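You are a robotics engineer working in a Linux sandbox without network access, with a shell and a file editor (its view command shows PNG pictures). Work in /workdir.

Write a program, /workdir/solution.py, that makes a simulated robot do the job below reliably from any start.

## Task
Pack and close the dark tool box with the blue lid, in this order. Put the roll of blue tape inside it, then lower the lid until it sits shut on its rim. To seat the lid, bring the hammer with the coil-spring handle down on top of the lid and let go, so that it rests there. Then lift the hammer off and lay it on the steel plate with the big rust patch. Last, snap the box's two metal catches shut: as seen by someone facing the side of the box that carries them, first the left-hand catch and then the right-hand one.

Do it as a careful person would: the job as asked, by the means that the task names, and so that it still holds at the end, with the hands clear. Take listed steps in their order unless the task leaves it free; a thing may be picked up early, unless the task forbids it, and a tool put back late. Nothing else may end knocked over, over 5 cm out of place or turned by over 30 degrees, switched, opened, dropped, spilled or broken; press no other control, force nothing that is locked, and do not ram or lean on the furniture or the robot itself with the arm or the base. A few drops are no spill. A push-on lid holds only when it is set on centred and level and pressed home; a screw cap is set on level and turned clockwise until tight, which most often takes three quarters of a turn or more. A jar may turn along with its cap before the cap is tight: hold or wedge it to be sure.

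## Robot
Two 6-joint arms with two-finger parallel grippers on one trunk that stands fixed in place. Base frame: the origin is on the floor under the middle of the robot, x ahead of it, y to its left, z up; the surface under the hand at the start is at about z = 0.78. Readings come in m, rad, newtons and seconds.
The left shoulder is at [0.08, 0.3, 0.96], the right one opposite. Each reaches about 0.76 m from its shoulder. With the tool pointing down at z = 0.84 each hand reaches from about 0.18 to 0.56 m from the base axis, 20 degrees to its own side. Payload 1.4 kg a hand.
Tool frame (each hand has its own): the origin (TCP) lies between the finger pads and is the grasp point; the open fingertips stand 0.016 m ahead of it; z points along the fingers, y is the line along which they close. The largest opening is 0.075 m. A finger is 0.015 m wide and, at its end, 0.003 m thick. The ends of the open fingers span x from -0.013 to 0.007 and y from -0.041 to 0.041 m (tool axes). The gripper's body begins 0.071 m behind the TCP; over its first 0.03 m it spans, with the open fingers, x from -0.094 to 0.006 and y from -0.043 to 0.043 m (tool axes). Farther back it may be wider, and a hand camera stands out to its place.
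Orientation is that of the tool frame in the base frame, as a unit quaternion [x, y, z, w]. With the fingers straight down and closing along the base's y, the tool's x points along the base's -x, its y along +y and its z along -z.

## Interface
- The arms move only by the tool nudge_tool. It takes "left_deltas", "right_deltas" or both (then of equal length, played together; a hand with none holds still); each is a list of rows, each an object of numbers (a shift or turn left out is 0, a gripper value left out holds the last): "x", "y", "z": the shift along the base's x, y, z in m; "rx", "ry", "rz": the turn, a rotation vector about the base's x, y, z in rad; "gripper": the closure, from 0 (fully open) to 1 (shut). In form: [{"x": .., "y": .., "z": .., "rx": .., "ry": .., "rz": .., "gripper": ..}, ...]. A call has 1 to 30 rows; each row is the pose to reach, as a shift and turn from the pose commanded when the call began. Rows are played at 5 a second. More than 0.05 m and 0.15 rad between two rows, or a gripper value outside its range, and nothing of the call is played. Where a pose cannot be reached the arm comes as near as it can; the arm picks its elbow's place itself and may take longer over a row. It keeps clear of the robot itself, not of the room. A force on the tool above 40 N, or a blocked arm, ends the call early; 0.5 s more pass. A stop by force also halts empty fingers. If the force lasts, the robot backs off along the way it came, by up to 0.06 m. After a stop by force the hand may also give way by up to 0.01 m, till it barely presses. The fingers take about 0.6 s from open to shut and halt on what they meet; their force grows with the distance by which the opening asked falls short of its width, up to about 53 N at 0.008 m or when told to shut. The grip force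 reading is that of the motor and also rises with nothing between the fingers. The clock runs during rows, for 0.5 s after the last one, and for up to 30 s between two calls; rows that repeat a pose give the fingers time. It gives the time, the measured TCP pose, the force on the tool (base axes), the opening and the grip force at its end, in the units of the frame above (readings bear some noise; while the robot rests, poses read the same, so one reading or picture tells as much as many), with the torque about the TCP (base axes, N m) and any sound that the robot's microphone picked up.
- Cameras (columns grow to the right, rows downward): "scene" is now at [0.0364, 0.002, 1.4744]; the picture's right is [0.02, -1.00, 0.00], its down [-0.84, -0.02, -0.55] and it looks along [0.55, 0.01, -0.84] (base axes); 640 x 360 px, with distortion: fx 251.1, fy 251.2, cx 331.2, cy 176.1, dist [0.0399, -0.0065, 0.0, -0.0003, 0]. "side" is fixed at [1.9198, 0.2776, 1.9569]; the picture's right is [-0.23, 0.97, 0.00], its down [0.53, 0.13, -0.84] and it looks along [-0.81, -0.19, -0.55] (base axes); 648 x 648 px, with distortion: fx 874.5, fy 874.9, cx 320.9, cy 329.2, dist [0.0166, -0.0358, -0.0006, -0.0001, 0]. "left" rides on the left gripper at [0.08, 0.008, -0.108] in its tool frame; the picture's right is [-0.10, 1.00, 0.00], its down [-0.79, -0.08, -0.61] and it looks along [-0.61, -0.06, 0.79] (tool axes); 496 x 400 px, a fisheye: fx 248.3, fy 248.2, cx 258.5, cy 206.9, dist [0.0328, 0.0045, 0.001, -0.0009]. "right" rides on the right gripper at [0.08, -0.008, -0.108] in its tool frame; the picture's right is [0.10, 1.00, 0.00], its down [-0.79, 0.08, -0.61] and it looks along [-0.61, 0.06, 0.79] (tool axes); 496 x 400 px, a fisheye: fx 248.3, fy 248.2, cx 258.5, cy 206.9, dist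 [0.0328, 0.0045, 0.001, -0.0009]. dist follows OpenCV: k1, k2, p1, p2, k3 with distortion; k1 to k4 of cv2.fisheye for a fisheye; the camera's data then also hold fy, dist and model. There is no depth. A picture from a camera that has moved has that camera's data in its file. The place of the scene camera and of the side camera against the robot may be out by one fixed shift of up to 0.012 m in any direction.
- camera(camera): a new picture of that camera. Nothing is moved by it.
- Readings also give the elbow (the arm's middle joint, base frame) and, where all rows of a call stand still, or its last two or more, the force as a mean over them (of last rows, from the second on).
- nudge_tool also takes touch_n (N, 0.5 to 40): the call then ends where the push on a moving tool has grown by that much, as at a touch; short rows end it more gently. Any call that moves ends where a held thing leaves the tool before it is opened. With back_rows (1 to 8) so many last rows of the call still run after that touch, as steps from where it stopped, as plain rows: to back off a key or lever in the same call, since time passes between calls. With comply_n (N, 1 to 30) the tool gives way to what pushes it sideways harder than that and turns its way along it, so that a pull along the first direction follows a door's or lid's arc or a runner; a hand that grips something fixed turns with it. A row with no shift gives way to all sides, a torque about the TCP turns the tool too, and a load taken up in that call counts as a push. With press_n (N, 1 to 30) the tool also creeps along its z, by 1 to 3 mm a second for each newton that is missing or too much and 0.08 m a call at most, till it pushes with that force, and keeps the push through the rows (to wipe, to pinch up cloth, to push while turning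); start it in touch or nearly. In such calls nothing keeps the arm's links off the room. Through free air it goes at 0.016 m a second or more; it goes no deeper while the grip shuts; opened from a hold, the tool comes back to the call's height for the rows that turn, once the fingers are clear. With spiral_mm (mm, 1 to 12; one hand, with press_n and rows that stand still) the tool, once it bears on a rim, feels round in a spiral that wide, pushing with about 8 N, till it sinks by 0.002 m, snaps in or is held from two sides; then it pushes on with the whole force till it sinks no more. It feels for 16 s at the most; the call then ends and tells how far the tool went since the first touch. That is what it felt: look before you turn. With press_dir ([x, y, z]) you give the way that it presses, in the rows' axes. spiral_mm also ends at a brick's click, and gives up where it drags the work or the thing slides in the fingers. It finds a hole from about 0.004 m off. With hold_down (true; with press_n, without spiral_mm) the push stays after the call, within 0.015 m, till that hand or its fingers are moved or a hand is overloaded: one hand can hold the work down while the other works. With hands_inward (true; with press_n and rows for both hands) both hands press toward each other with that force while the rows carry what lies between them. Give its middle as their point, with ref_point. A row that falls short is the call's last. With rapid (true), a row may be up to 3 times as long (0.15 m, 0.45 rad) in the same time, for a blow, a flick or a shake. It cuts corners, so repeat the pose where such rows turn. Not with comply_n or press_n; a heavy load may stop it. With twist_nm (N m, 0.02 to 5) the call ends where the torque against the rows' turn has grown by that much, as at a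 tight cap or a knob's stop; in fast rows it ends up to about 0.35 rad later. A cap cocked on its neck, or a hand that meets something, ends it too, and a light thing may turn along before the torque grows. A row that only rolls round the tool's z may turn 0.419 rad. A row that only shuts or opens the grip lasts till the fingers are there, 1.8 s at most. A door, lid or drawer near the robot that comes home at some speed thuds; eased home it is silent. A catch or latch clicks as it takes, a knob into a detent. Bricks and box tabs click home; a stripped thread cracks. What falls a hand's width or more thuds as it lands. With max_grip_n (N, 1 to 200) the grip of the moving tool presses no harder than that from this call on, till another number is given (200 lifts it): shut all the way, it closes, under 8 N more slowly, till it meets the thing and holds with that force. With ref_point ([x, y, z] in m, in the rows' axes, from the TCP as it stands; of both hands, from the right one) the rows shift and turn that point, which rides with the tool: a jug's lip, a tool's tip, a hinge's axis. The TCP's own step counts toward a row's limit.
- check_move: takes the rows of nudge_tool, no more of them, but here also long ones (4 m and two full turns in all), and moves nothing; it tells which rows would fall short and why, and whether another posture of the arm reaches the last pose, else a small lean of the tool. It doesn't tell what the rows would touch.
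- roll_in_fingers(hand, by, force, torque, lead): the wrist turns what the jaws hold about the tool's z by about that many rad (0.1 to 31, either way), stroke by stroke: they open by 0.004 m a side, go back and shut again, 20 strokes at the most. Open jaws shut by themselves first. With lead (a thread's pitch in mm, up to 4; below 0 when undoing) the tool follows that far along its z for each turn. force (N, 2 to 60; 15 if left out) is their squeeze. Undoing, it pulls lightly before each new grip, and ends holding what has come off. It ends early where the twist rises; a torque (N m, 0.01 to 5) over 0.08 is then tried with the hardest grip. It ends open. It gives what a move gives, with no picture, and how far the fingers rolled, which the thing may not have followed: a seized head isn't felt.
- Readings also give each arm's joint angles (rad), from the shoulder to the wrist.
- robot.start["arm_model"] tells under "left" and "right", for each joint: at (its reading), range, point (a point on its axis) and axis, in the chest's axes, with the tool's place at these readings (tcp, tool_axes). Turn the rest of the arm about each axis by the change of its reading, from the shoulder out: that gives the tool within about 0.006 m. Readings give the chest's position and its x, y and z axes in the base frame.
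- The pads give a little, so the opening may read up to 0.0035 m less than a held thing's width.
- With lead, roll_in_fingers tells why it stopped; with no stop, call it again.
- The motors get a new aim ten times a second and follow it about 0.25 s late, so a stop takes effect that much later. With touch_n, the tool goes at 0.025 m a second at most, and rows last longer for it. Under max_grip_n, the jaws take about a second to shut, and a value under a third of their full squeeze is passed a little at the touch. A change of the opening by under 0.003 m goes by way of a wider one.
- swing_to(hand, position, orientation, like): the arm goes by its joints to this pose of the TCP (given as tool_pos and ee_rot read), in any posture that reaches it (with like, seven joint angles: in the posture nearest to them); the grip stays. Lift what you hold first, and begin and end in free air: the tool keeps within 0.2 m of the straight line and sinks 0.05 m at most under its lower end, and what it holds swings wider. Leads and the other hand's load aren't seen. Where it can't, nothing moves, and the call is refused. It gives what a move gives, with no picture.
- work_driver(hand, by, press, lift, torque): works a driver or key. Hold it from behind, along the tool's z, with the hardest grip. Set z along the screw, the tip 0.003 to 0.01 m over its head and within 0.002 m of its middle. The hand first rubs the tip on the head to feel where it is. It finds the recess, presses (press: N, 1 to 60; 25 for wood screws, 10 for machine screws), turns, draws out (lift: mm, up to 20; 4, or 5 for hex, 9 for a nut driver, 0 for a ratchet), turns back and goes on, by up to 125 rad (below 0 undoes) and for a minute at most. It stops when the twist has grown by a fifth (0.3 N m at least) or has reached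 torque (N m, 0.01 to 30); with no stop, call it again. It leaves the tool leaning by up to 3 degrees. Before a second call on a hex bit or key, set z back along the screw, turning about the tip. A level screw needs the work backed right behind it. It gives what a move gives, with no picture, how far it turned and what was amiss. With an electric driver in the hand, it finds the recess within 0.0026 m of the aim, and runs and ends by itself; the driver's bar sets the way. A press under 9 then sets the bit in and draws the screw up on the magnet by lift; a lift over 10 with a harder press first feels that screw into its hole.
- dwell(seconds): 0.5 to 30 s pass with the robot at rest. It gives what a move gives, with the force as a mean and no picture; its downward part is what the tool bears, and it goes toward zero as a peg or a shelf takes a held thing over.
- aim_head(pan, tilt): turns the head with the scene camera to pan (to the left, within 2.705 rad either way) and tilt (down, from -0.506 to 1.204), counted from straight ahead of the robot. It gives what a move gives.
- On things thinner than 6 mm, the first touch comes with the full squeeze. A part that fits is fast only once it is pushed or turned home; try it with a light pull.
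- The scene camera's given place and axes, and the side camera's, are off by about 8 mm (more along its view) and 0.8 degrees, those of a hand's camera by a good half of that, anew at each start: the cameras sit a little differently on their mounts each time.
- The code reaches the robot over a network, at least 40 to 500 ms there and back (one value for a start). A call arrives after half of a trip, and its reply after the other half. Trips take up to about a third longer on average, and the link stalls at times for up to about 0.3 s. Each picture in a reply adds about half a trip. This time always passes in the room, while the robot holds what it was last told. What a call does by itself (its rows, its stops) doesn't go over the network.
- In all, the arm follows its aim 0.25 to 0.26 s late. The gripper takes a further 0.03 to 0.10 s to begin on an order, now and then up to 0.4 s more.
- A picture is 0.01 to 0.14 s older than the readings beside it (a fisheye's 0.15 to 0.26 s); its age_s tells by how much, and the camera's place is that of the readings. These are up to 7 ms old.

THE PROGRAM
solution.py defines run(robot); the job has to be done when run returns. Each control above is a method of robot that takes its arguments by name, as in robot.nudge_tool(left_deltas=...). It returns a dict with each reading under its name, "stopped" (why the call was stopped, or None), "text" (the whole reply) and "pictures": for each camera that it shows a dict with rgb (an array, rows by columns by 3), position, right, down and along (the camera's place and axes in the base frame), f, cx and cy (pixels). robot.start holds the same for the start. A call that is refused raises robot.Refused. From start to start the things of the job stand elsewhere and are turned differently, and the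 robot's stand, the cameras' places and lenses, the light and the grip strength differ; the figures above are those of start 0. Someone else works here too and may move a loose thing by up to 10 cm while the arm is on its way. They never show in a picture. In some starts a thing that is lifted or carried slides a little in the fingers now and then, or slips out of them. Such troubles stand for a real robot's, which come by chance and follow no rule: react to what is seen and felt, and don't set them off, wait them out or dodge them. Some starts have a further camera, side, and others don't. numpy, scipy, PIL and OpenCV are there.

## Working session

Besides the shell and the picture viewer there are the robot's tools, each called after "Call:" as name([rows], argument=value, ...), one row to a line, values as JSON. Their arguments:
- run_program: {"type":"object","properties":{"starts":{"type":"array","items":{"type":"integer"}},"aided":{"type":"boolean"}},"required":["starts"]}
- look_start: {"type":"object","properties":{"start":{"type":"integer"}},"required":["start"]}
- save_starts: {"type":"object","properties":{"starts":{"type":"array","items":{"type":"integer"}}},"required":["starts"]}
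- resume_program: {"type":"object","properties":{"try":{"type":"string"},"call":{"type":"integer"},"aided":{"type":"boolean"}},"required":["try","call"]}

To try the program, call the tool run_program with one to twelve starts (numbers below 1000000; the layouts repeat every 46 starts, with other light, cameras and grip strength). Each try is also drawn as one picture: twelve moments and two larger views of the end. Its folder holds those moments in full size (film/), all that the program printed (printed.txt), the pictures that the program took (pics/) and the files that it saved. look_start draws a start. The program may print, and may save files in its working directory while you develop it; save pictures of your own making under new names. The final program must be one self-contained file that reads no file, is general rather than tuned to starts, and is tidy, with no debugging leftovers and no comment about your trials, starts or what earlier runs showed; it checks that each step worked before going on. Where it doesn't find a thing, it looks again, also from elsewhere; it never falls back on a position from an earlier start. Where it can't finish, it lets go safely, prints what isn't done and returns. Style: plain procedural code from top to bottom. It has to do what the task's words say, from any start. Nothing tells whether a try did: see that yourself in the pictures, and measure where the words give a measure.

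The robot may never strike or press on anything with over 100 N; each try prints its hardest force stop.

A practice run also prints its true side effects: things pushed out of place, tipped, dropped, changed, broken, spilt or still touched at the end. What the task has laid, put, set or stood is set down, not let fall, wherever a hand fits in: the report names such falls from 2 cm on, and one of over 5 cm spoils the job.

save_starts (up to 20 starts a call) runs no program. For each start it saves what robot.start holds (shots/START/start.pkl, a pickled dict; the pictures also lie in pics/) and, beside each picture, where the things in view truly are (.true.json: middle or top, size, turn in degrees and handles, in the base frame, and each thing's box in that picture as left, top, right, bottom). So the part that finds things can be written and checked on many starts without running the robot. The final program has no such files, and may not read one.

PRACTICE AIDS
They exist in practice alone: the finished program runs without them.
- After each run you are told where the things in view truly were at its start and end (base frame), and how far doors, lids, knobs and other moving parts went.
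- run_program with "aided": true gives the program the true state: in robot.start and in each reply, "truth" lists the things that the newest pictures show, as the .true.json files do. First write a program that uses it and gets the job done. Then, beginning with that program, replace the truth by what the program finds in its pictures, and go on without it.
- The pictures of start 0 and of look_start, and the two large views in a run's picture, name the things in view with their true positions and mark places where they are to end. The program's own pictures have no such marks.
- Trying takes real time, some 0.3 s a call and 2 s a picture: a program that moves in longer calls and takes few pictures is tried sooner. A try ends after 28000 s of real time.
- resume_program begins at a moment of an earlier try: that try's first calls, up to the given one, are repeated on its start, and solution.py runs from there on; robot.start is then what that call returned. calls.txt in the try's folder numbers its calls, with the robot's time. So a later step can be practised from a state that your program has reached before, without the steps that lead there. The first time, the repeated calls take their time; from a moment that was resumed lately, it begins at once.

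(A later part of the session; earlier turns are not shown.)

View /workdir/dev/m0.png

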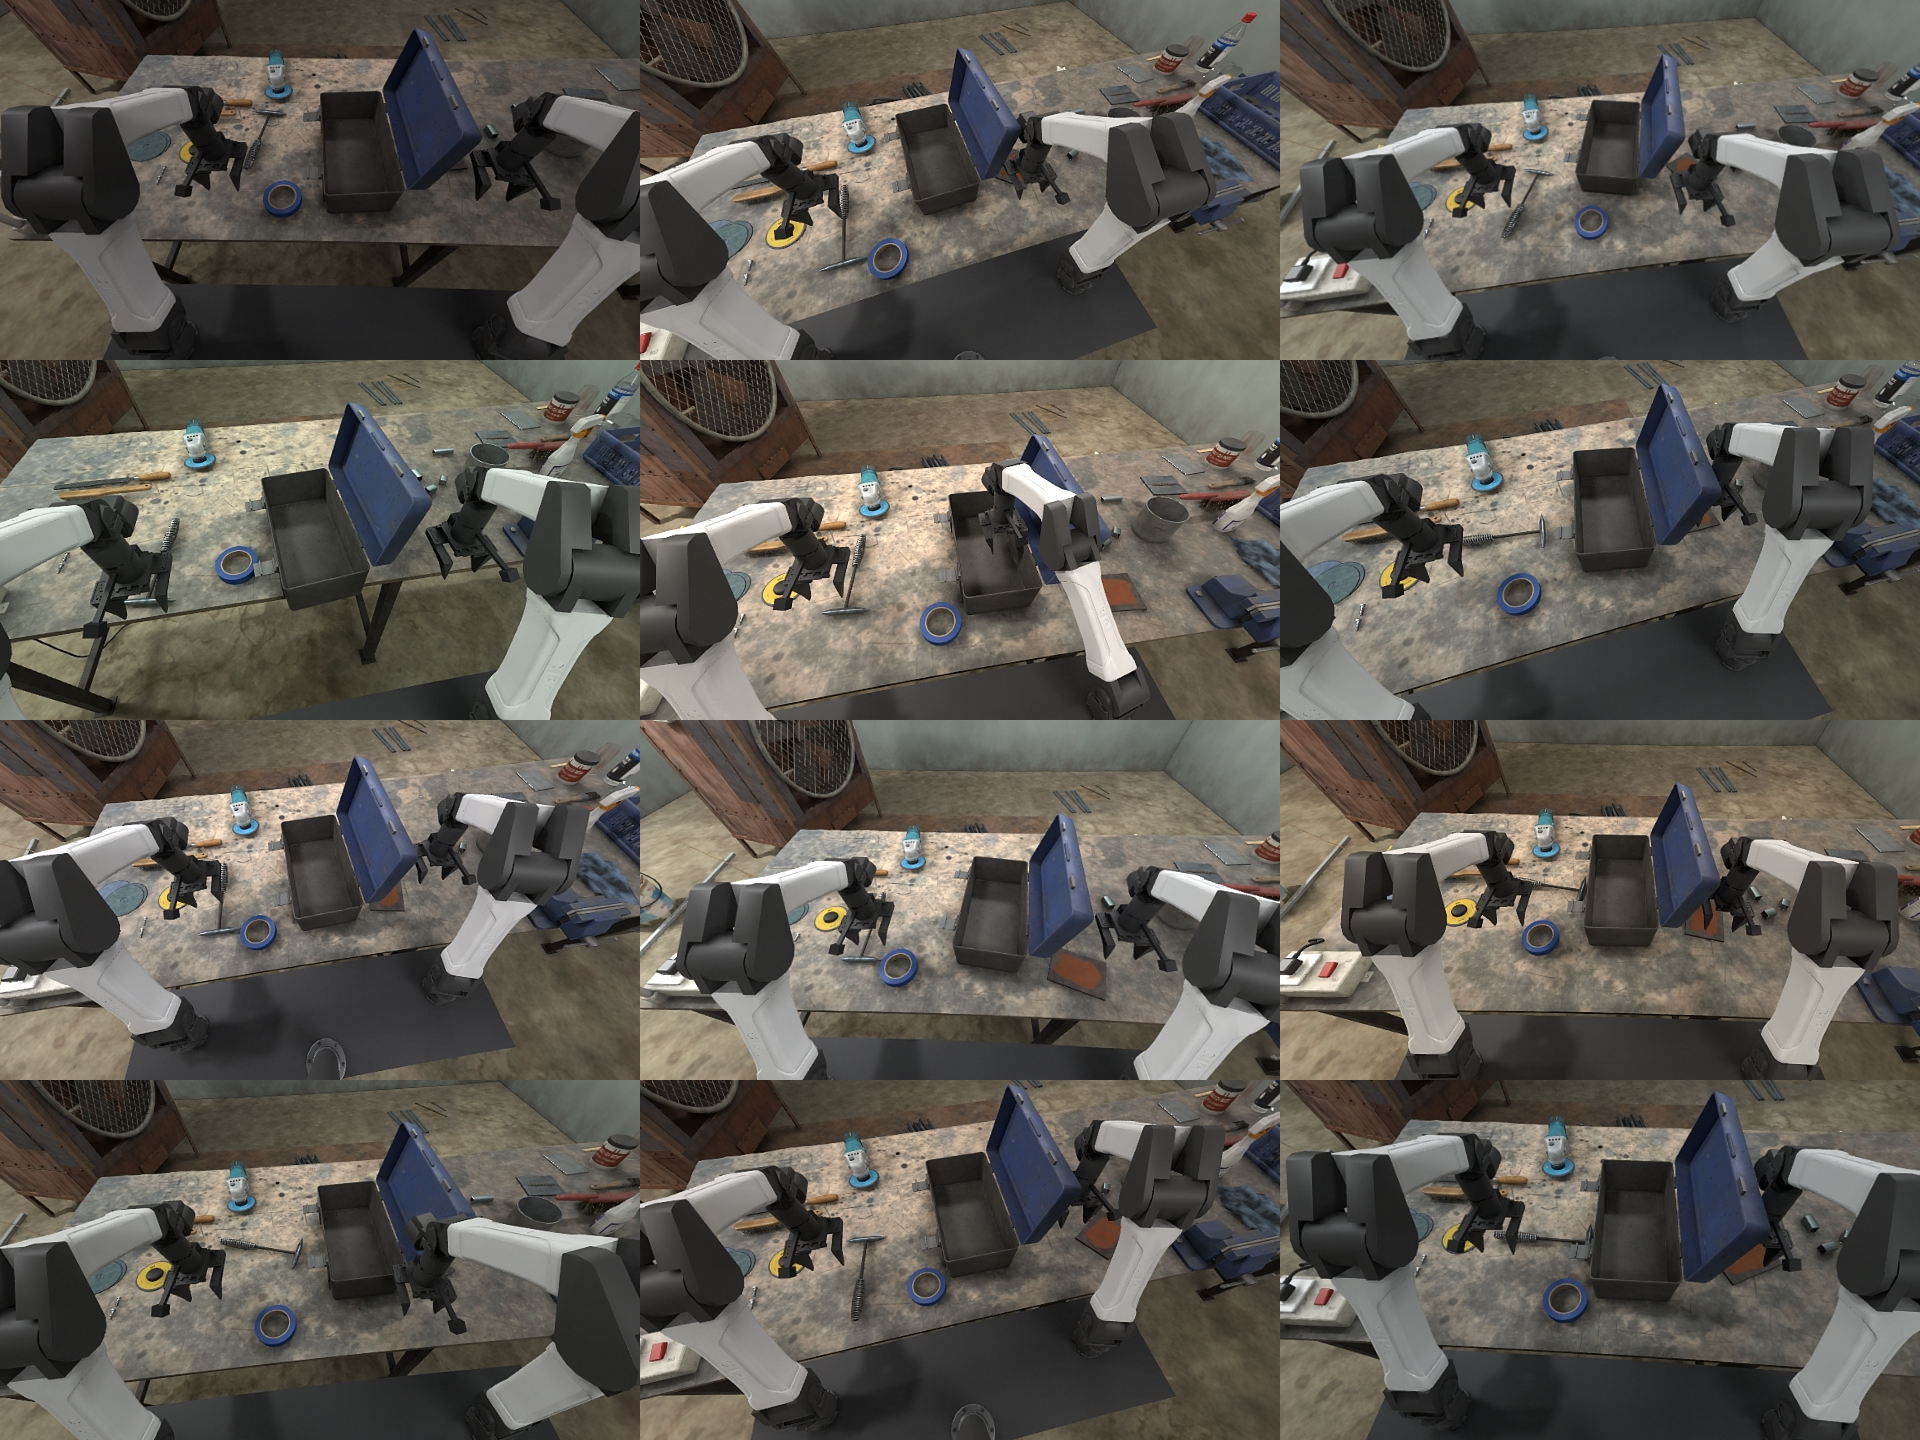

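```bash
cd /workdir; python3 - <<'E'
import cv2,numpy as np,json
ims=[]
for s in [1,2,3,4,5,7,9,16,19]:
    im=cv2.imread(f'shots/{s}/pics/000_side.png')
    ims.append(cv2.resize(im,(648,648)))
cv2.imwrite('dev/m0.png',np.vstack([np.hstack(ims[i*3:i*3+3]) for i in range(3)]))
E
for s in 1 2 3 4 5 7 9 16 19; do cat shots/$s/pics/000_side.json; echo;  done;  for s in 1 2 3 4 5 7 9 16 19; do cat shots/$s/pics/000_scene.json; echo;  done; for s in 1 2 3 4 5 7 9 16 19; do cat shots/$s/pics/000_left.json; echo;  done
```

```text
{"position": [0.8479, -1.2595, 2.1789], "right": [0.9461, 0.3238, 0.0], "down": [0.2332, -0.6812, -0.694], "along": [-0.2247, 0.6566, -0.72], "f": 874.5, "cx": 320.9, "cy": 329.2, "fy": 874.9, "dist": [0.0166, -0.0358, -0.0006, -0.0001, 0], "model": "radial", "age_s": 0.041}
{"position": [1.1143, -0.1919, 1.7858], "right": [0.1068, 0.9943, 0.0], "down": [0.7933, -0.0852, -0.6029], "along": [-0.5994, 0.0644, -0.7978], "f": 663.8, "cx": 320.9, "cy": 329.2, "fy": 664.0, "dist": [0.0166, -0.0358, -0.0006, -0.0001, 0], "model": "radial", "age_s": 0.035}
{"position": [1.2624, 0.0875, 1.7162], "right": [-0.16, 0.9871, 0.0], "down": [0.6655, 0.1079, -0.7386], "along": [-0.729, -0.1182, -0.6742], "f": 658.9, "cx": 320.9, "cy": 329.2, "fy": 659.2, "dist": [0.0166, -0.0358, -0.0006, -0.0001, 0], "model": "radial", "age_s": 0.071}
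{"position": [1.6564, 0.1923, 2.217], "right": [-0.2263, 0.9741, 0.0], "down": [0.6708, 0.1558, -0.7251], "along": [-0.7063, -0.1641, -0.6886], "f": 874.5, "cx": 320.9, "cy": 329.2, "fy": 874.9, "dist": [0.0166, -0.0358, -0.0006, -0.0001, 0], "model": "radial", "age_s": 0.077}
{"position": [1.5166, -0.2669, 1.7832], "right": [0.1658, 0.9862, 0.0], "down": [0.5644, -0.0949, -0.82], "along": [-0.8087, 0.1359, -0.5723], "f": 874.5, "cx": 320.9, "cy": 329.2, "fy": 874.9, "dist": [0.0166, -0.0358, -0.0006, -0.0001, 0], "model": "radial", "age_s": 0.085}
{"position": [1.7941, -0.2311, 2.0673], "right": [0.1565, 0.9877, 0.0], "down": [0.6044, -0.0957, -0.7909], "along": [-0.7812, 0.1237, -0.612], "f": 874.5, "cx": 320.9, "cy": 329.2, "fy": 874.9, "dist": [0.0166, -0.0358, -0.0006, -0.0001, 0], "model": "radial", "age_s": 0.096}
{"position": [0.8601, -0.5832, 1.7352], "right": [0.7848, 0.6198, 0.0], "down": [0.4974, -0.6298, -0.5966], "along": [-0.3698, 0.4682, -0.8026], "f": 692.0, "cx": 320.9, "cy": 329.2, "fy": 692.3, "dist": [0.0166, -0.0358, -0.0006, -0.0001, 0], "model": "radial", "age_s": 0.115}
{"position": [0.6539, 0.4585, 1.7609], "right": [-0.8825, 0.4703, 0.0], "down": [0.3407, 0.6393, -0.6894], "along": [-0.3242, -0.6084, -0.7244], "f": 615.8, "cx": 320.9, "cy": 329.2, "fy": 616.1, "dist": [0.0166, -0.0358, -0.0006, -0.0001, 0], "model": "radial", "age_s": 0.059}
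{"position": [0.5039, 0.804, 1.5492], "right": [-1.0, -0.0062, 0.0], "down": [-0.0035, 0.5755, -0.8178], "along": [0.005, -0.8178, -0.5755], "f": 538.5, "cx": 320.9, "cy": 329.2, "fy": 538.7, "dist": [0.0166, -0.0358, -0.0006, -0.0001, 0], "model": "radial", "age_s": 0.063}
{"position": [0.0336, -0.0229, 1.475], "right": [-0.2767, -0.961, 0.0], "down": [-0.802, 0.2309, -0.551], "along": [0.5295, -0.1524, -0.8345], "f": 217.7, "cx": 331.2, "cy": 176.1, "fy": 217.8, "dist": [0.0399, -0.0065, 0.0, -0.0003, 0], "model": "radial", "age_s": 0.038}
{"position": [0.0386, -0.01, 1.4774], "right": [-0.1164, -0.9932, 0.0], "down": [-0.8122, 0.0952, -0.5756], "along": [0.5717, -0.067, -0.8177], "f": 220.7, "cx": 331.2, "cy": 176.1, "fy": 220.8, "dist": [0.0399, -0.0065, 0.0, -0.0003, 0], "model": "radial", "age_s": 0.029}
{"position": [0.0438, -0.0171, 1.485], "right": [-0.1877, -0.9822, 0.0], "down": [-0.7519, 0.1437, -0.6434], "along": [0.632, -0.1208, -0.7655], "f": 292.2, "cx": 331.2, "cy": 176.1, "fy": 292.3, "dist": [0.0399, -0.0065, 0.0, -0.0003, 0], "model": "radial", "age_s": 0.091}
{"position": [0.0442, -0.0146, 1.4849], "right": [-0.1593, -0.9872, 0.0], "down": [-0.7563, 0.122, -0.6427], "along": [0.6345, -0.1024, -0.7661], "f": 255.8, "cx": 331.2, "cy": 176.1, "fy": 255.9, "dist": [0.0399, -0.0065, 0.0, -0.0003, 0], "model": "radial", "age_s": 0.052}
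{"position": [0.0331, -0.0217, 1.4742], "right": [-0.2649, -0.9643, 0.0], "down": [-0.8094, 0.2223, -0.5435], "along": [0.5241, -0.144, -0.8394], "f": 253.5, "cx": 331.2, "cy": 176.1, "fy": 253.6, "dist": [0.0399, -0.0065, 0.0, -0.0003, 0], "model": "radial", "age_s": 0.033}
{"position": [0.0455, 0.0029, 1.485], "right": [0.0318, -0.9995, 0.0], "down": [-0.765, -0.0243, -0.6436], "along": [0.6432, 0.0205, -0.7654], "f": 237.3, "cx": 331.2, "cy": 176.1, "fy": 237.4, "dist": [0.0399, -0.0065, 0.0, -0.0003, 0], "model": "radial", "age_s": 0.042}
{"position": [0.0409, -0.0076, 1.4797], "right": [-0.0875, -0.9962, 0.0], "down": [-0.7988, 0.0702, -0.5975], "along": [0.5952, -0.0523, -0.8019], "f": 251.8, "cx": 331.2, "cy": 176.1, "fy": 251.9, "dist": [0.0399, -0.0065, 0.0, -0.0003, 0], "model": "radial", "age_s": 0.1}
{"position": [0.0304, -0.0439, 1.4807], "right": [-0.4976, -0.8674, 0.0], "down": [-0.6897, 0.3957, -0.6064], "along": [0.526, -0.3018, -0.7951], "f": 246.3, "cx": 331.2, "cy": 176.1, "fy": 246.3, "dist": [0.0399, -0.0065, 0.0, -0.0003, 0], "model": "radial", "age_s": 0.024}
{"position": [0.0436, -0.0025, 1.4826], "right": [-0.0273, -0.9996, 0.0], "down": [-0.7817, 0.0213, -0.6232], "along": [0.623, -0.017, -0.782], "f": 296.0, "cx": 331.2, "cy": 176.1, "fy": 296.1, "dist": [0.0399, -0.0065, 0.0, -0.0003, 0], "model": "radial", "age_s": 0.039}
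{"position": [0.3168, 0.3079, 0.9932], "right": [0.0987, 0.9951, -0.0069], "down": [0.7847, -0.0736, 0.6155], "along": [0.6119, -0.0662, -0.7882], "f": 248.3, "cx": 258.5, "cy": 206.9, "fy": 248.2, "dist": [0.0328, 0.0045, 0.001, -0.0009], "model": "fisheye", "age_s": 0.204}
{"position": [0.3157, 0.3062, 0.9936], "right": [0.1065, 0.9943, -0.0056], "down": [0.784, -0.0805, 0.6155], "along": [0.6116, -0.0699, -0.7882], "f": 248.3, "cx": 258.5, "cy": 206.9, "fy": 248.2, "dist": [0.0328, 0.0045, 0.001, -0.0009], "model": "fisheye", "age_s": 0.187}
{"position": [0.3156, 0.3087, 0.9945], "right": [0.099, 0.9951, 0.0067], "down": [0.7873, -0.0824, 0.6111], "along": [0.6086, -0.0552, -0.7916], "f": 248.3, "cx": 258.5, "cy": 206.9, "fy": 248.2, "dist": [0.0328, 0.0045, 0.001, -0.0009], "model": "fisheye", "age_s": 0.244}
{"position": [0.3164, 0.3084, 0.9915], "right": [0.1112, 0.9937, 0.0103], "down": [0.7827, -0.094, 0.6153], "along": [0.6123, -0.0604, -0.7883], "f": 248.3, "cx": 258.5, "cy": 206.9, "fy": 248.2, "dist": [0.0328, 0.0045, 0.001, -0.0009], "model": "fisheye", "age_s": 0.173}
{"position": [0.3165, 0.3072, 0.9951], "right": [0.1035, 0.9946, 0.007], "down": [0.7848, -0.0859, 0.6138], "along": [0.611, -0.058, -0.7894], "f": 248.3, "cx": 258.5, "cy": 206.9, "fy": 248.2, "dist": [0.0328, 0.0045, 0.001, -0.0009], "model": "fisheye", "age_s": 0.219}
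{"position": [0.3153, 0.3074, 0.9931], "right": [0.1033, 0.9946, 0.0044], "down": [0.7868, -0.0843, 0.6115], "along": [0.6085, -0.0597, -0.7912], "f": 248.3, "cx": 258.5, "cy": 206.9, "fy": 248.2, "dist": [0.0328, 0.0045, 0.001, -0.0009], "model": "fisheye", "age_s": 0.21}
{"position": [0.3166, 0.3063, 0.9964], "right": [0.1062, 0.9943, 0.0042], "down": [0.7972, -0.0878, 0.5973], "along": [0.5944, -0.0601, -0.802], "f": 248.3, "cx": 258.5, "cy": 206.9, "fy": 248.2, "dist": [0.0328, 0.0045, 0.001, -0.0009], "model": "fisheye", "age_s": 0.171}
{"position": [0.3183, 0.3058, 0.9985], "right": [0.1069, 0.9942, 0.0053], "down": [0.783, -0.0874, 0.6159], "along": [0.6128, -0.0617, -0.7878], "f": 248.3, "cx": 258.5, "cy": 206.9, "fy": 248.2, "dist": [0.0328, 0.0045, 0.001, -0.0009], "model": "fisheye", "age_s": 0.22}
{"position": [0.3185, 0.308, 0.9934], "right": [0.1076, 0.9941, 0.005], "down": [0.7871, -0.0883, 0.6106], "along": [0.6075, -0.0618, -0.7919], "f": 248.3, "cx": 258.5, "cy": 206.9, "fy": 248.2, "dist": [0.0328, 0.0045, 0.001, -0.0009], "model": "fisheye", "age_s": 0.188}
```

View /workdir/dev/m0.png

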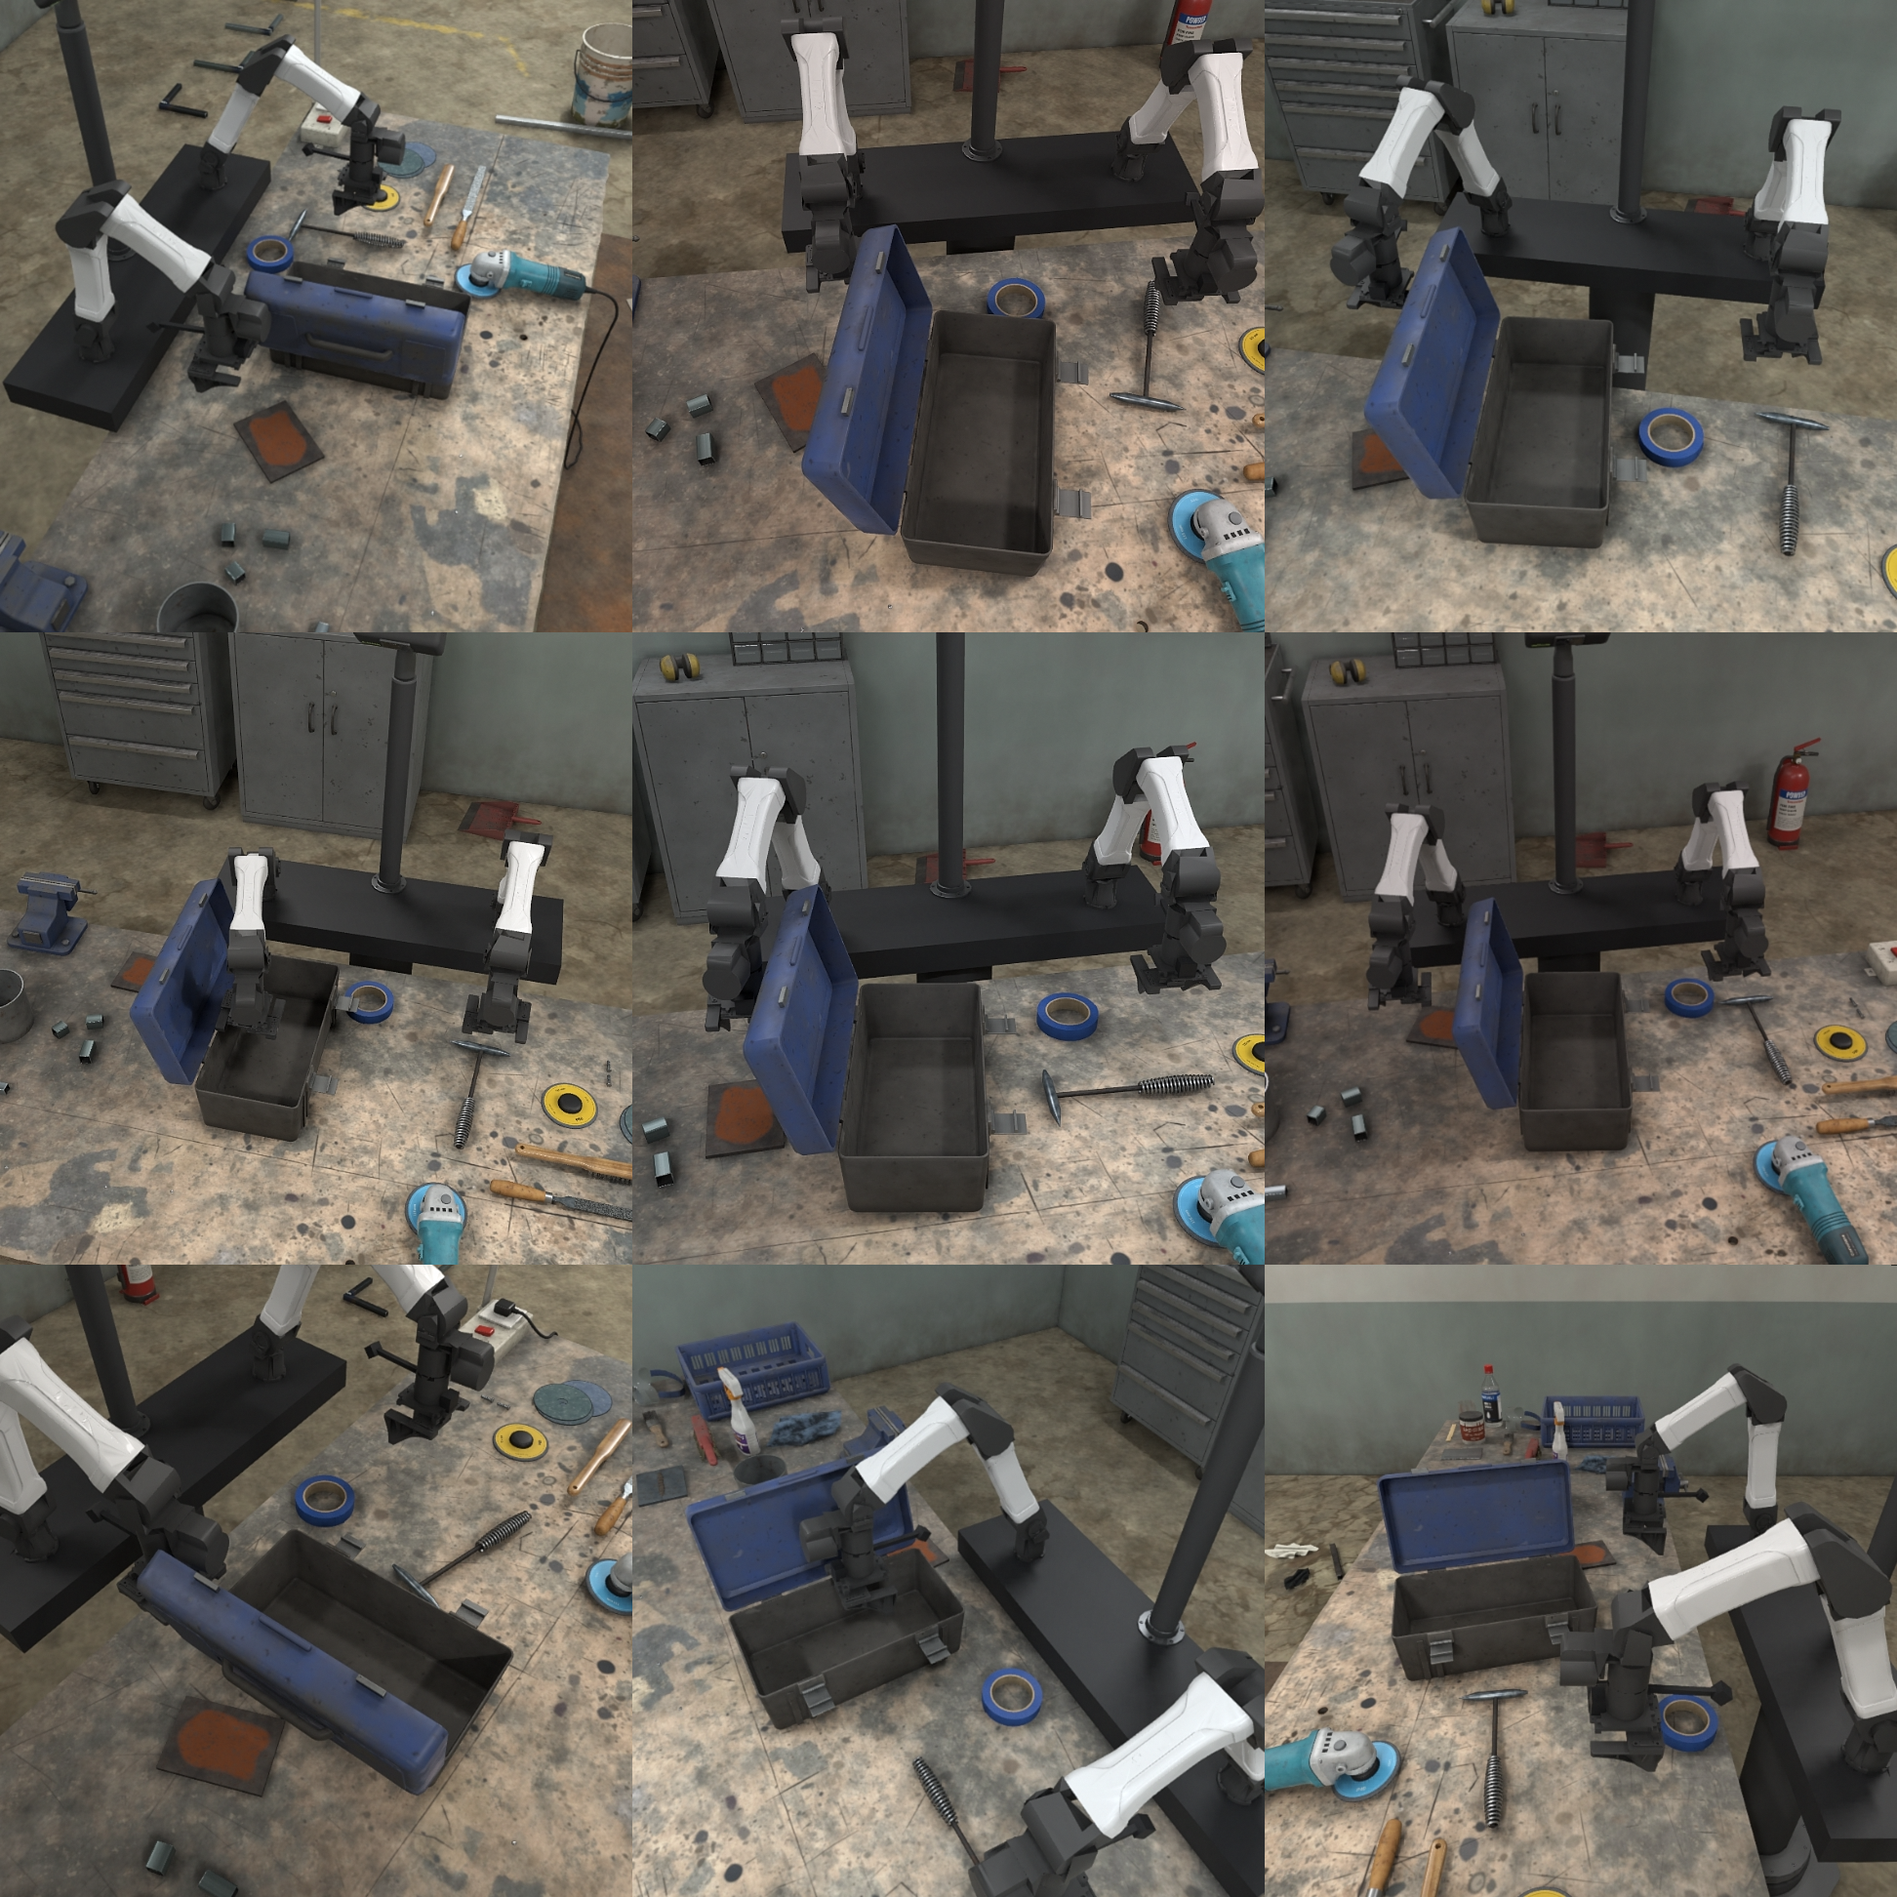

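```bash
cd /workdir; cat > dev/lib.py <<'E'
import json,pickle,glob,numpy as np,cv2
from scipy.spatial.transform import Rotation as Rot
def truth(s):
    T={}
    for f in sorted(glob.glob(f'/workdir/shots/{s}/pics/*.true.json')):
        for t in json.load(open(f))['things']: T.setdefault(t['name'],t)
    return T
def start(s): return pickle.load(open(f'/workdir/shots/{s}/start.pkl','rb'))
E
python3 - <<'E'
import sys; sys.path.insert(0,'/workdir/dev')
from lib import *
for s in range(46):
    d=start(s);T=truth(s)
    print(s,d['left_tool_pos'],d['right_tool_pos'],d['right_ee_rot'],d['head pan, tilt'],d['chest position'],T['tool box lid']['pivot'],T['tool box lid']['axis'],T.get('left tool box catch',{}).get('handles'),T['tool box']['foot_top_z'])
print(start(4)['arm_model'])
E
```

```text
0 [0.397, 0.2995, 0.8854] [0.3787, -0.4095, 0.885] [-0.004, 1.0, -0.004, 0.002] [0.024, 0.993] [-0.0001, 0.0002, 0.96] [0.576, -0.166, 0.904] [1.0, 0.07, 0.0] [[0.67, 0.102, 0.877]] [0.78, 0.903]
1 [0.3975, 0.301, 0.8857] [0.3064, -0.3001, 0.8848] [-0.003, 1.0, -0.002, 0.002] [-0.281, 0.988] [0.0001, 0.0001, 0.96] [0.573, -0.152, 0.904] [1.0, 0.04, 0.0] [[0.673, 0.114, 0.877]] [0.78, 0.903]
2 [0.3977, 0.2973, 0.8859] [0.3056, -0.2998, 0.8847] [-0.001, 1.0, 0.004, 0.001] [-0.117, 0.958] [-0.0001, 0.0001, 0.9601] [0.62, -0.194, 0.904] [0.98, -0.22, 0.0] [[0.786, 0.036, 0.877]] [0.78, 0.903]
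3 [0.3967, 0.3025, 0.8866] [0.3775, -0.4065, 0.885] [-0.003, 1.0, 0.004, -0.001] [-0.188, 0.873] [-0.0001, 0.0, 0.9599] [0.602, -0.178, 0.904] [1.0, 0.1, 0.0] [[0.689, 0.093, 0.877]] [0.78, 0.903]
4 [0.3973, 0.2986, 0.8849] [0.4835, -0.1955, 0.8724] [0.003, 1.0, 0.003, -0.002] [-0.161, 0.873] [0.0, 0.0, 0.96] [0.52, -0.259, 0.904] [1.0, 0.0, 0.0] [[0.632, 0.002, 0.877]] [0.78, 0.903]
5 [0.3978, 0.301, 0.8875] [0.3796, -0.4086, 0.8866] [-0.004, 1.0, -0.004, 0.004] [-0.269, 0.997] [0.0001, -0.0001, 0.96] [0.521, -0.259, 0.904] [0.99, -0.17, 0.0] [[0.675, -0.02, 0.877]] [0.78, 0.903]
6 [0.3953, 0.2996, 0.8888] [0.3777, -0.4086, 0.8844] [-0.004, 1.0, -0.003, -0.002] [-0.143, 1.066] [-0.0001, -0.0002, 0.9599] [0.502, -0.154, 0.904] [1.0, 0.06, 0.0] [[0.598, 0.114, 0.877]] [0.78, 0.903]
7 [0.3967, 0.2999, 0.8855] [0.3782, -0.4087, 0.8844] [0.001, 1.0, -0.004, 0.0] [0.031, 0.871] [0.0001, -0.0001, 0.9601] [0.549, -0.172, 0.904] [0.99, -0.13, 0.0] [[0.694, 0.072, 0.877]] [0.78, 0.903]
8 [0.399, 0.3006, 0.8855] [0.3977, -0.3005, 0.8846] [-0.001, 1.0, 0.003, 0.002] [0.021, 0.909] [0.0001, -0.0001, 0.96] [0.574, -0.126, 0.904] [1.0, 0.0, 0.0] [[0.686, 0.135, 0.877]] [0.78, 0.903]
9 [0.3929, 0.3, 0.8896] [0.2997, -0.2439, 0.8846] [0.0, 1.0, 0.003, 0.002] [-0.087, 0.93] [-0.0, 0.0, 0.96] [0.598, -0.234, 0.904] [1.0, 0.03, 0.0] [[0.702, 0.03, 0.877]] [0.78, 0.903]
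10 [0.398, 0.3023, 0.8849] [0.3794, -0.4081, 0.8841] [-0.005, 1.0, -0.003, 0.001] [-0.229, 1.058] [0.0, -0.0, 0.9601] [0.52, -0.217, 0.904] [1.0, 0.0, 0.0] [[0.632, 0.044, 0.877]] [0.78, 0.903]
11 [0.4001, 0.303, 0.8866] [0.3989, -0.3027, 0.8857] [0.003, 1.0, -0.003, 0.003] [0.063, 1.012] [-0.0001, -0.0001, 0.9599] [0.52, -0.141, 0.904] [1.0, 0.0, 0.0] [[0.632, 0.12, 0.877]] [0.78, 0.903]
12 [0.3975, 0.3026, 0.8856] [0.3784, -0.4068, 0.8847] [-0.004, 1.0, 0.003, 0.001] [-0.372, 0.944] [-0.0001, -0.0001, 0.96] [0.564, -0.176, 0.904] [1.0, 0.0, 0.0] [[0.676, 0.085, 0.877]] [0.78, 0.903]
13 [0.3973, 0.3008, 0.8879] [0.3797, -0.4098, 0.8856] [0.001, 1.0, -0.005, 0.003] [-0.398, 1.007] [0.0001, -0.0, 0.96] [0.608, -0.193, 0.904] [1.0, -0.04, 0.0] [[0.73, 0.063, 0.877]] [0.78, 0.903]
14 [0.3976, 0.3029, 0.8864] [0.3774, -0.4074, 0.8848] [0.0, 1.0, -0.002, -0.002] [0.056, 1.044] [0.0002, 0.0, 0.96] [0.52, -0.167, 0.904] [1.0, 0.0, 0.0] [[0.632, 0.094, 0.877]] [0.78, 0.903]
15 [0.3953, 0.2991, 0.8897] [0.3786, -0.4096, 0.8849] [-0.004, 1.0, -0.003, 0.001] [-0.168, 0.897] [0.0002, -0.0, 0.9599] [0.585, -0.156, 0.904] [1.0, 0.04, 0.0] [[0.687, 0.109, 0.877]] [0.78, 0.903]
16 [0.398, 0.2989, 0.8909] [0.4031, -0.2989, 0.8894] [-0.002, 1.0, 0.004, 0.012] [-0.52, 0.92] [-0.0002, -0.0001, 0.96] [0.486, -0.383, 0.904] [1.0, 0.02, 0.0] [[0.593, -0.12, 0.877]] [0.78, 0.903]
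17 [0.3975, 0.2976, 0.8897] [0.4856, -0.1957, 0.8889] [0.003, 1.0, 0.003, 0.003] [-0.278, 0.932] [-0.0001, 0.0002, 0.96] [0.515, -0.294, 0.904] [0.98, -0.18, 0.0] [[0.672, -0.057, 0.877]] [0.78, 0.903]
18 [0.3975, 0.3004, 0.8846] [0.3887, -0.2223, 0.8846] [0.0, 1.0, 0.004, 0.002] [-0.321, 0.86] [-0.0001, -0.0001, 0.9598] [0.52, -0.294, 0.904] [1.0, 0.0, 0.0] [[0.632, -0.033, 0.877]] [0.78, 0.903]
19 [0.3964, 0.2995, 0.8853] [0.307, -0.3003, 0.8846] [0.0, 1.0, 0.004, 0.003] [-0.028, 0.897] [-0.0001, 0.0001, 0.96] [0.709, -0.169, 0.904] [0.97, 0.24, 0.0] [[0.754, 0.111, 0.877]] [0.78, 0.903]
20 [0.3981, 0.3034, 0.8852] [0.3788, -0.4068, 0.8846] [0.002, 1.0, 0.003, 0.004] [0.117, 0.918] [-0.0, -0.0001, 0.96] [0.546, -0.176, 0.904] [1.0, 0.0, 0.0] [[0.658, 0.085, 0.877]] [0.78, 0.903]
21 [0.3977, 0.3001, 0.8873] [0.3894, -0.2204, 0.8857] [0.0, 1.0, 0.001, 0.005] [-0.332, 0.822] [-0.0002, -0.0001, 0.96] [0.519, -0.309, 0.904] [0.99, 0.13, 0.0] [[0.596, -0.036, 0.877]] [0.78, 0.903]
22 [0.3977, 0.3014, 0.8865] [0.3797, -0.407, 0.8855] [-0.004, 1.0, 0.003, 0.004] [-0.044, 0.956] [-0.0, -0.0, 0.96] [0.47, -0.157, 0.904] [1.0, 0.0, 0.0] [[0.582, 0.104, 0.877]] [0.78, 0.903]
23 [0.3973, 0.3002, 0.8838] [0.3977, -0.2997, 0.8838] [-0.002, 1.0, 0.004, 0.001] [-0.244, 0.941] [0.0002, -0.0003, 0.96] [0.52, -0.11, 0.904] [1.0, 0.0, 0.0] [[0.632, 0.151, 0.877]] [0.78, 0.903]
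24 [0.3976, 0.298, 0.8846] [0.4837, -0.1963, 0.8751] [0.003, 1.0, 0.001, -0.001] [-0.274, 0.963] [-0.0001, -0.0001, 0.96] [0.53, -0.262, 0.904] [1.0, -0.02, 0.0] [[0.649, -0.004, 0.877]] [0.78, 0.903]
25 [0.3983, 0.2991, 0.8843] [0.3973, -0.3021, 0.8837] [0.001, 1.0, -0.003, -0.001] [0.094, 0.998] [0.0, -0.0, 0.9599] [0.523, -0.14, 0.904] [0.99, -0.11, 0.0] [[0.664, 0.106, 0.877]] [0.78, 0.903]
26 [0.3972, 0.3006, 0.8862] [0.3775, -0.4086, 0.8848] [-0.004, 1.0, -0.001, -0.001] [0.084, 1.091] [0.0, -0.0001, 0.9599] [0.572, -0.176, 0.904] [1.0, 0.0, 0.0] [[0.684, 0.085, 0.877]] [0.78, 0.903]
27 [0.3975, 0.2995, 0.8858] [0.3791, -0.4091, 0.8851] [-0.007, 1.0, -0.003, 0.003] [-0.279, 1.004] [0.0, 0.0001, 0.96] [0.501, -0.176, 0.904] [1.0, 0.0, 0.0] [[0.613, 0.085, 0.877]] [0.78, 0.903]
28 [0.3988, 0.3, 0.8845] [0.3772, -0.4089, 0.8843] [0.002, 1.0, -0.003, -0.002] [-0.096, 0.997] [-0.0003, -0.0, 0.96] [0.569, -0.158, 0.904] [0.99, 0.16, 0.0] [[0.638, 0.118, 0.877]] [0.78, 0.903]
29 [0.3934, 0.2977, 0.892] [0.3983, -0.3016, 0.8843] [0.0, 1.0, 0.001, 0.003] [0.11, 0.92] [0.0001, 0.0, 0.96] [0.617, -0.047, 0.904] [0.94, -0.35, 0.0] [[0.813, 0.158, 0.877]] [0.78, 0.903]
30 [0.3996, 0.2999, 0.885] [0.3067, -0.3003, 0.8845] [-0.004, 1.0, -0.003, 0.003] [-0.131, 0.962] [0.0001, 0.0, 0.9599] [0.597, -0.172, 0.904] [0.99, -0.16, 0.0] [[0.75, 0.068, 0.877]] [0.78, 0.903]
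31 [0.3977, 0.303, 0.8846] [0.3979, -0.3004, 0.8836] [0.0, 1.0, 0.004, 0.003] [-0.157, 0.88] [0.0001, 0.0, 0.96] [0.599, -0.112, 0.904] [0.98, -0.2, 0.0] [[0.76, 0.122, 0.877]] [0.78, 0.903]
32 [0.3976, 0.2981, 0.8853] [0.3802, -0.4067, 0.885] [0.004, 1.0, 0.001, 0.004] [-0.03, 1.091] [-0.0, 0.0, 0.9599] [0.528, -0.176, 0.904] [1.0, 0.0, 0.0] [[0.64, 0.085, 0.877]] [0.78, 0.903]
33 [0.3981, 0.3027, 0.8859] [0.3061, -0.3, 0.8845] [-0.002, 1.0, 0.003, 0.002] [-0.182, 0.939] [0.0001, 0.0, 0.96] [0.646, -0.205, 0.904] [0.97, 0.25, 0.0] [[0.691, 0.076, 0.877]] [0.78, 0.903]
34 [0.3973, 0.2993, 0.8865] [0.3783, -0.4113, 0.8858] [0.005, 1.0, -0.004, 0.002] [-0.003, 0.904] [0.0, -0.0, 0.9599] [0.57, -0.246, 0.904] [1.0, 0.0, 0.0] [[0.682, 0.015, 0.877]] [0.78, 0.903]
35 [0.3064, 0.3021, 1.0338] [0.2372, -0.4622, 1.0347] [0.003, 1.0, -0.003, -0.001] [-0.23, 0.922] [-0.0, 0.0, 0.9601] [0.532, -0.245, 0.904] [0.97, 0.26, 0.0] [[0.573, 0.036, 0.877]] [0.78, 0.903]
36 [0.3983, 0.2999, 0.8856] [0.3048, -0.3, 0.8843] [-0.002, 1.0, 0.003, -0.001] [-0.188, 0.829] [-0.0001, -0.0001, 0.96] [0.648, -0.277, 0.904] [0.98, 0.18, 0.0] [[0.711, 0.0, 0.877]] [0.78, 0.903]
37 [0.3976, 0.2987, 0.8851] [0.3786, -0.4083, 0.885] [-0.005, 1.0, -0.002, 0.001] [-0.145, 0.965] [0.0001, 0.0002, 0.9599] [0.552, -0.226, 0.904] [1.0, 0.0, 0.0] [[0.664, 0.035, 0.877]] [0.78, 0.903]
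38 [0.3992, 0.3022, 0.8862] [0.3979, -0.3033, 0.8846] [0.001, 1.0, -0.004, 0.002] [0.155, 0.885] [-0.0001, 0.0001, 0.9602] [0.582, -0.066, 0.904] [1.0, 0.05, 0.0] [[0.679, 0.201, 0.877]] [0.78, 0.903]
39 [0.3943, 0.2993, 0.8918] [0.3794, -0.4097, 0.8856] [0.001, 1.0, 0.0, 0.005] [-0.157, 0.885] [-0.0001, 0.0001, 0.9601] [0.512, -0.231, 0.904] [1.0, -0.05, 0.0] [[0.638, 0.024, 0.877]] [0.78, 0.903]
40 [0.3936, 0.3002, 0.8887] [0.3069, -0.2986, 0.8846] [-0.003, 1.0, 0.003, 0.003] [-0.161, 0.922] [0.0, 0.0, 0.9599] [0.667, -0.279, 0.904] [0.97, 0.24, 0.0] [[0.714, 0.001, 0.877]] [0.78, 0.903]
41 [0.3955, 0.301, 0.8865] [0.3798, -0.4077, 0.8849] [-0.006, 1.0, 0.002, 0.004] [-0.077, 0.866] [0.0, -0.0001, 0.96] [0.577, -0.176, 0.904] [1.0, 0.0, 0.0] [[0.689, 0.085, 0.877]] [0.78, 0.903]
42 [0.3978, 0.3005, 0.8853] [0.3797, -0.409, 0.8846] [-0.004, 1.0, -0.003, 0.003] [0.012, 0.855] [0.0, -0.0001, 0.9601] [0.519, -0.176, 0.904] [1.0, 0.0, 0.0] [[0.631, 0.085, 0.877]] [0.78, 0.903]
43 [0.3993, 0.3028, 0.8853] [0.3072, -0.3007, 0.8846] [0.001, 1.0, 0.003, 0.003] [-0.41, 0.956] [-0.0001, -0.0001, 0.9601] [0.668, -0.226, 0.904] [1.0, 0.0, 0.0] [[0.78, 0.035, 0.877]] [0.78, 0.903]
44 [0.3981, 0.3029, 0.8864] [0.3783, -0.4086, 0.8851] [0.001, 1.0, -0.004, 0.001] [-0.157, 0.96] [-0.0001, 0.0, 0.9599] [0.549, -0.176, 0.904] [1.0, 0.0, 0.0] [[0.661, 0.085, 0.877]] [0.78, 0.903]
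45 [0.3976, 0.3021, 0.885] [0.3963, -0.3025, 0.8843] [-0.001, 1.0, -0.003, -0.002] [-0.051, 0.969] [0.0001, -0.0, 0.9602] [0.52, -0.043, 0.904] [1.0, 0.0, 0.0] [[0.632, 0.218, 0.877]] [0.78, 0.903]
{'left': {'at': [0.0089, 0.46478, 0.0, 1.62979, 1.04353, 1.57987, -0.00524], 'range': [[-2.58309, 3.01942], [-1.53589, 2.05949], [0.0, 0.0], [0.03491, 3.05433], [-1.53589, 1.53589], [0.03491, 3.10669], [-2.05949, 2.05949]], 'point': [[0.06, 0.3, -0.0409], [0.08, 0.2998, 0.0], [0.08, 0.2998, 0.0], [0.1983, 0.2988, 0.236], [0.4405, 0.2966, 0.1654], [0.4803, 0.2963, 0.0916], [0.4409, 0.297, 0.0561]], 'axis': [[0.0, 0.0, -1.0], [0.0088, 1.0, 0.0], [0.0, 0.0, 0.0], [0.0088, 1.0, 0.0], [0.0088, 1.0, 0.0], [1.0, -0.0088, 0.0036], [-0.0037, -0.0091, 1.0]], 'slides': [False, False, False, False, False, False, False], 'tcp': [0.3974, 0.2988, -0.075], 'tool_axes': [[-0.9999, 0.014, -0.0035], [0.0139, 0.9999, 0.0091], [0.0037, 0.0091, -1.0]]}, 'right': {'at': [0.21747, 0.90408, 0.0, 0.94981, 1.29067, 1.56469, 0.22183], 'range': [[-2.58309, 3.01942], [-1.53589, 2.05949], [0.0, 0.0], [0.03491, 3.05433], [-1.53589, 1.53589], [0.03491, 3.10669], [-2.05949, 2.05949]], 'point': [[0.06, -0.3, -0.0409], [0.0795, -0.2957, 0.0], [0.0795, -0.2957, 0.0], [0.2821, -0.2509, 0.1633], [0.5282, -0.1966, 0.1524], [0.5665, -0.1881, 0.0783], [0.5278, -0.1964, 0.0431]], 'axis': [[0.0, 0.0, 1.0], [-0.2157, 0.9765, 0.0], [0.0, 0.0, 0.0], [-0.2157, 0.9765, 0.0], [-0.2157, 0.9765, 0.0], [-0.9765, -0.2157, 0.003], [-0.0043, 0.0054, -1.0]], 'slides': [False, False, False, False, False, False, False], 'tcp': [0.4833, -0.1955, -0.0877], 'tool_axes': [[-1.0, 0.0045, 0.0043], [0.0045, 1.0, 0.0053], [-0.0043, 0.0054, -1.0]]}}
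```

```bash
cd /workdir; python3 - <<'E'
import cv2,numpy as np,json
def crop(s,cam,x0,y0,x1,y1,k):
    im=cv2.imread(f'shots/{s}/pics/000_{cam}.png')[y0:y1,x0:x1]
    im=np.clip(255*(im/255.)**0.7,0,255).astype(np.uint8)
    return cv2.resize(im,None,fx=k,fy=k,interpolation=cv2.INTER_CUBIC)
a=crop(1,'side',230,220,500,430,3.5)
b=crop(2,'side',330,270,600,480,3.5)
c=crop(16,'side',90,270,360,480,3.5)
d=crop(9,'side',130,280,400,490,3.5)
cv2.imwrite('dev/m0.png',np.vstack([np.hstack([a,b]),np.hstack([c,d])]))
E
```

```text
(no output)
```

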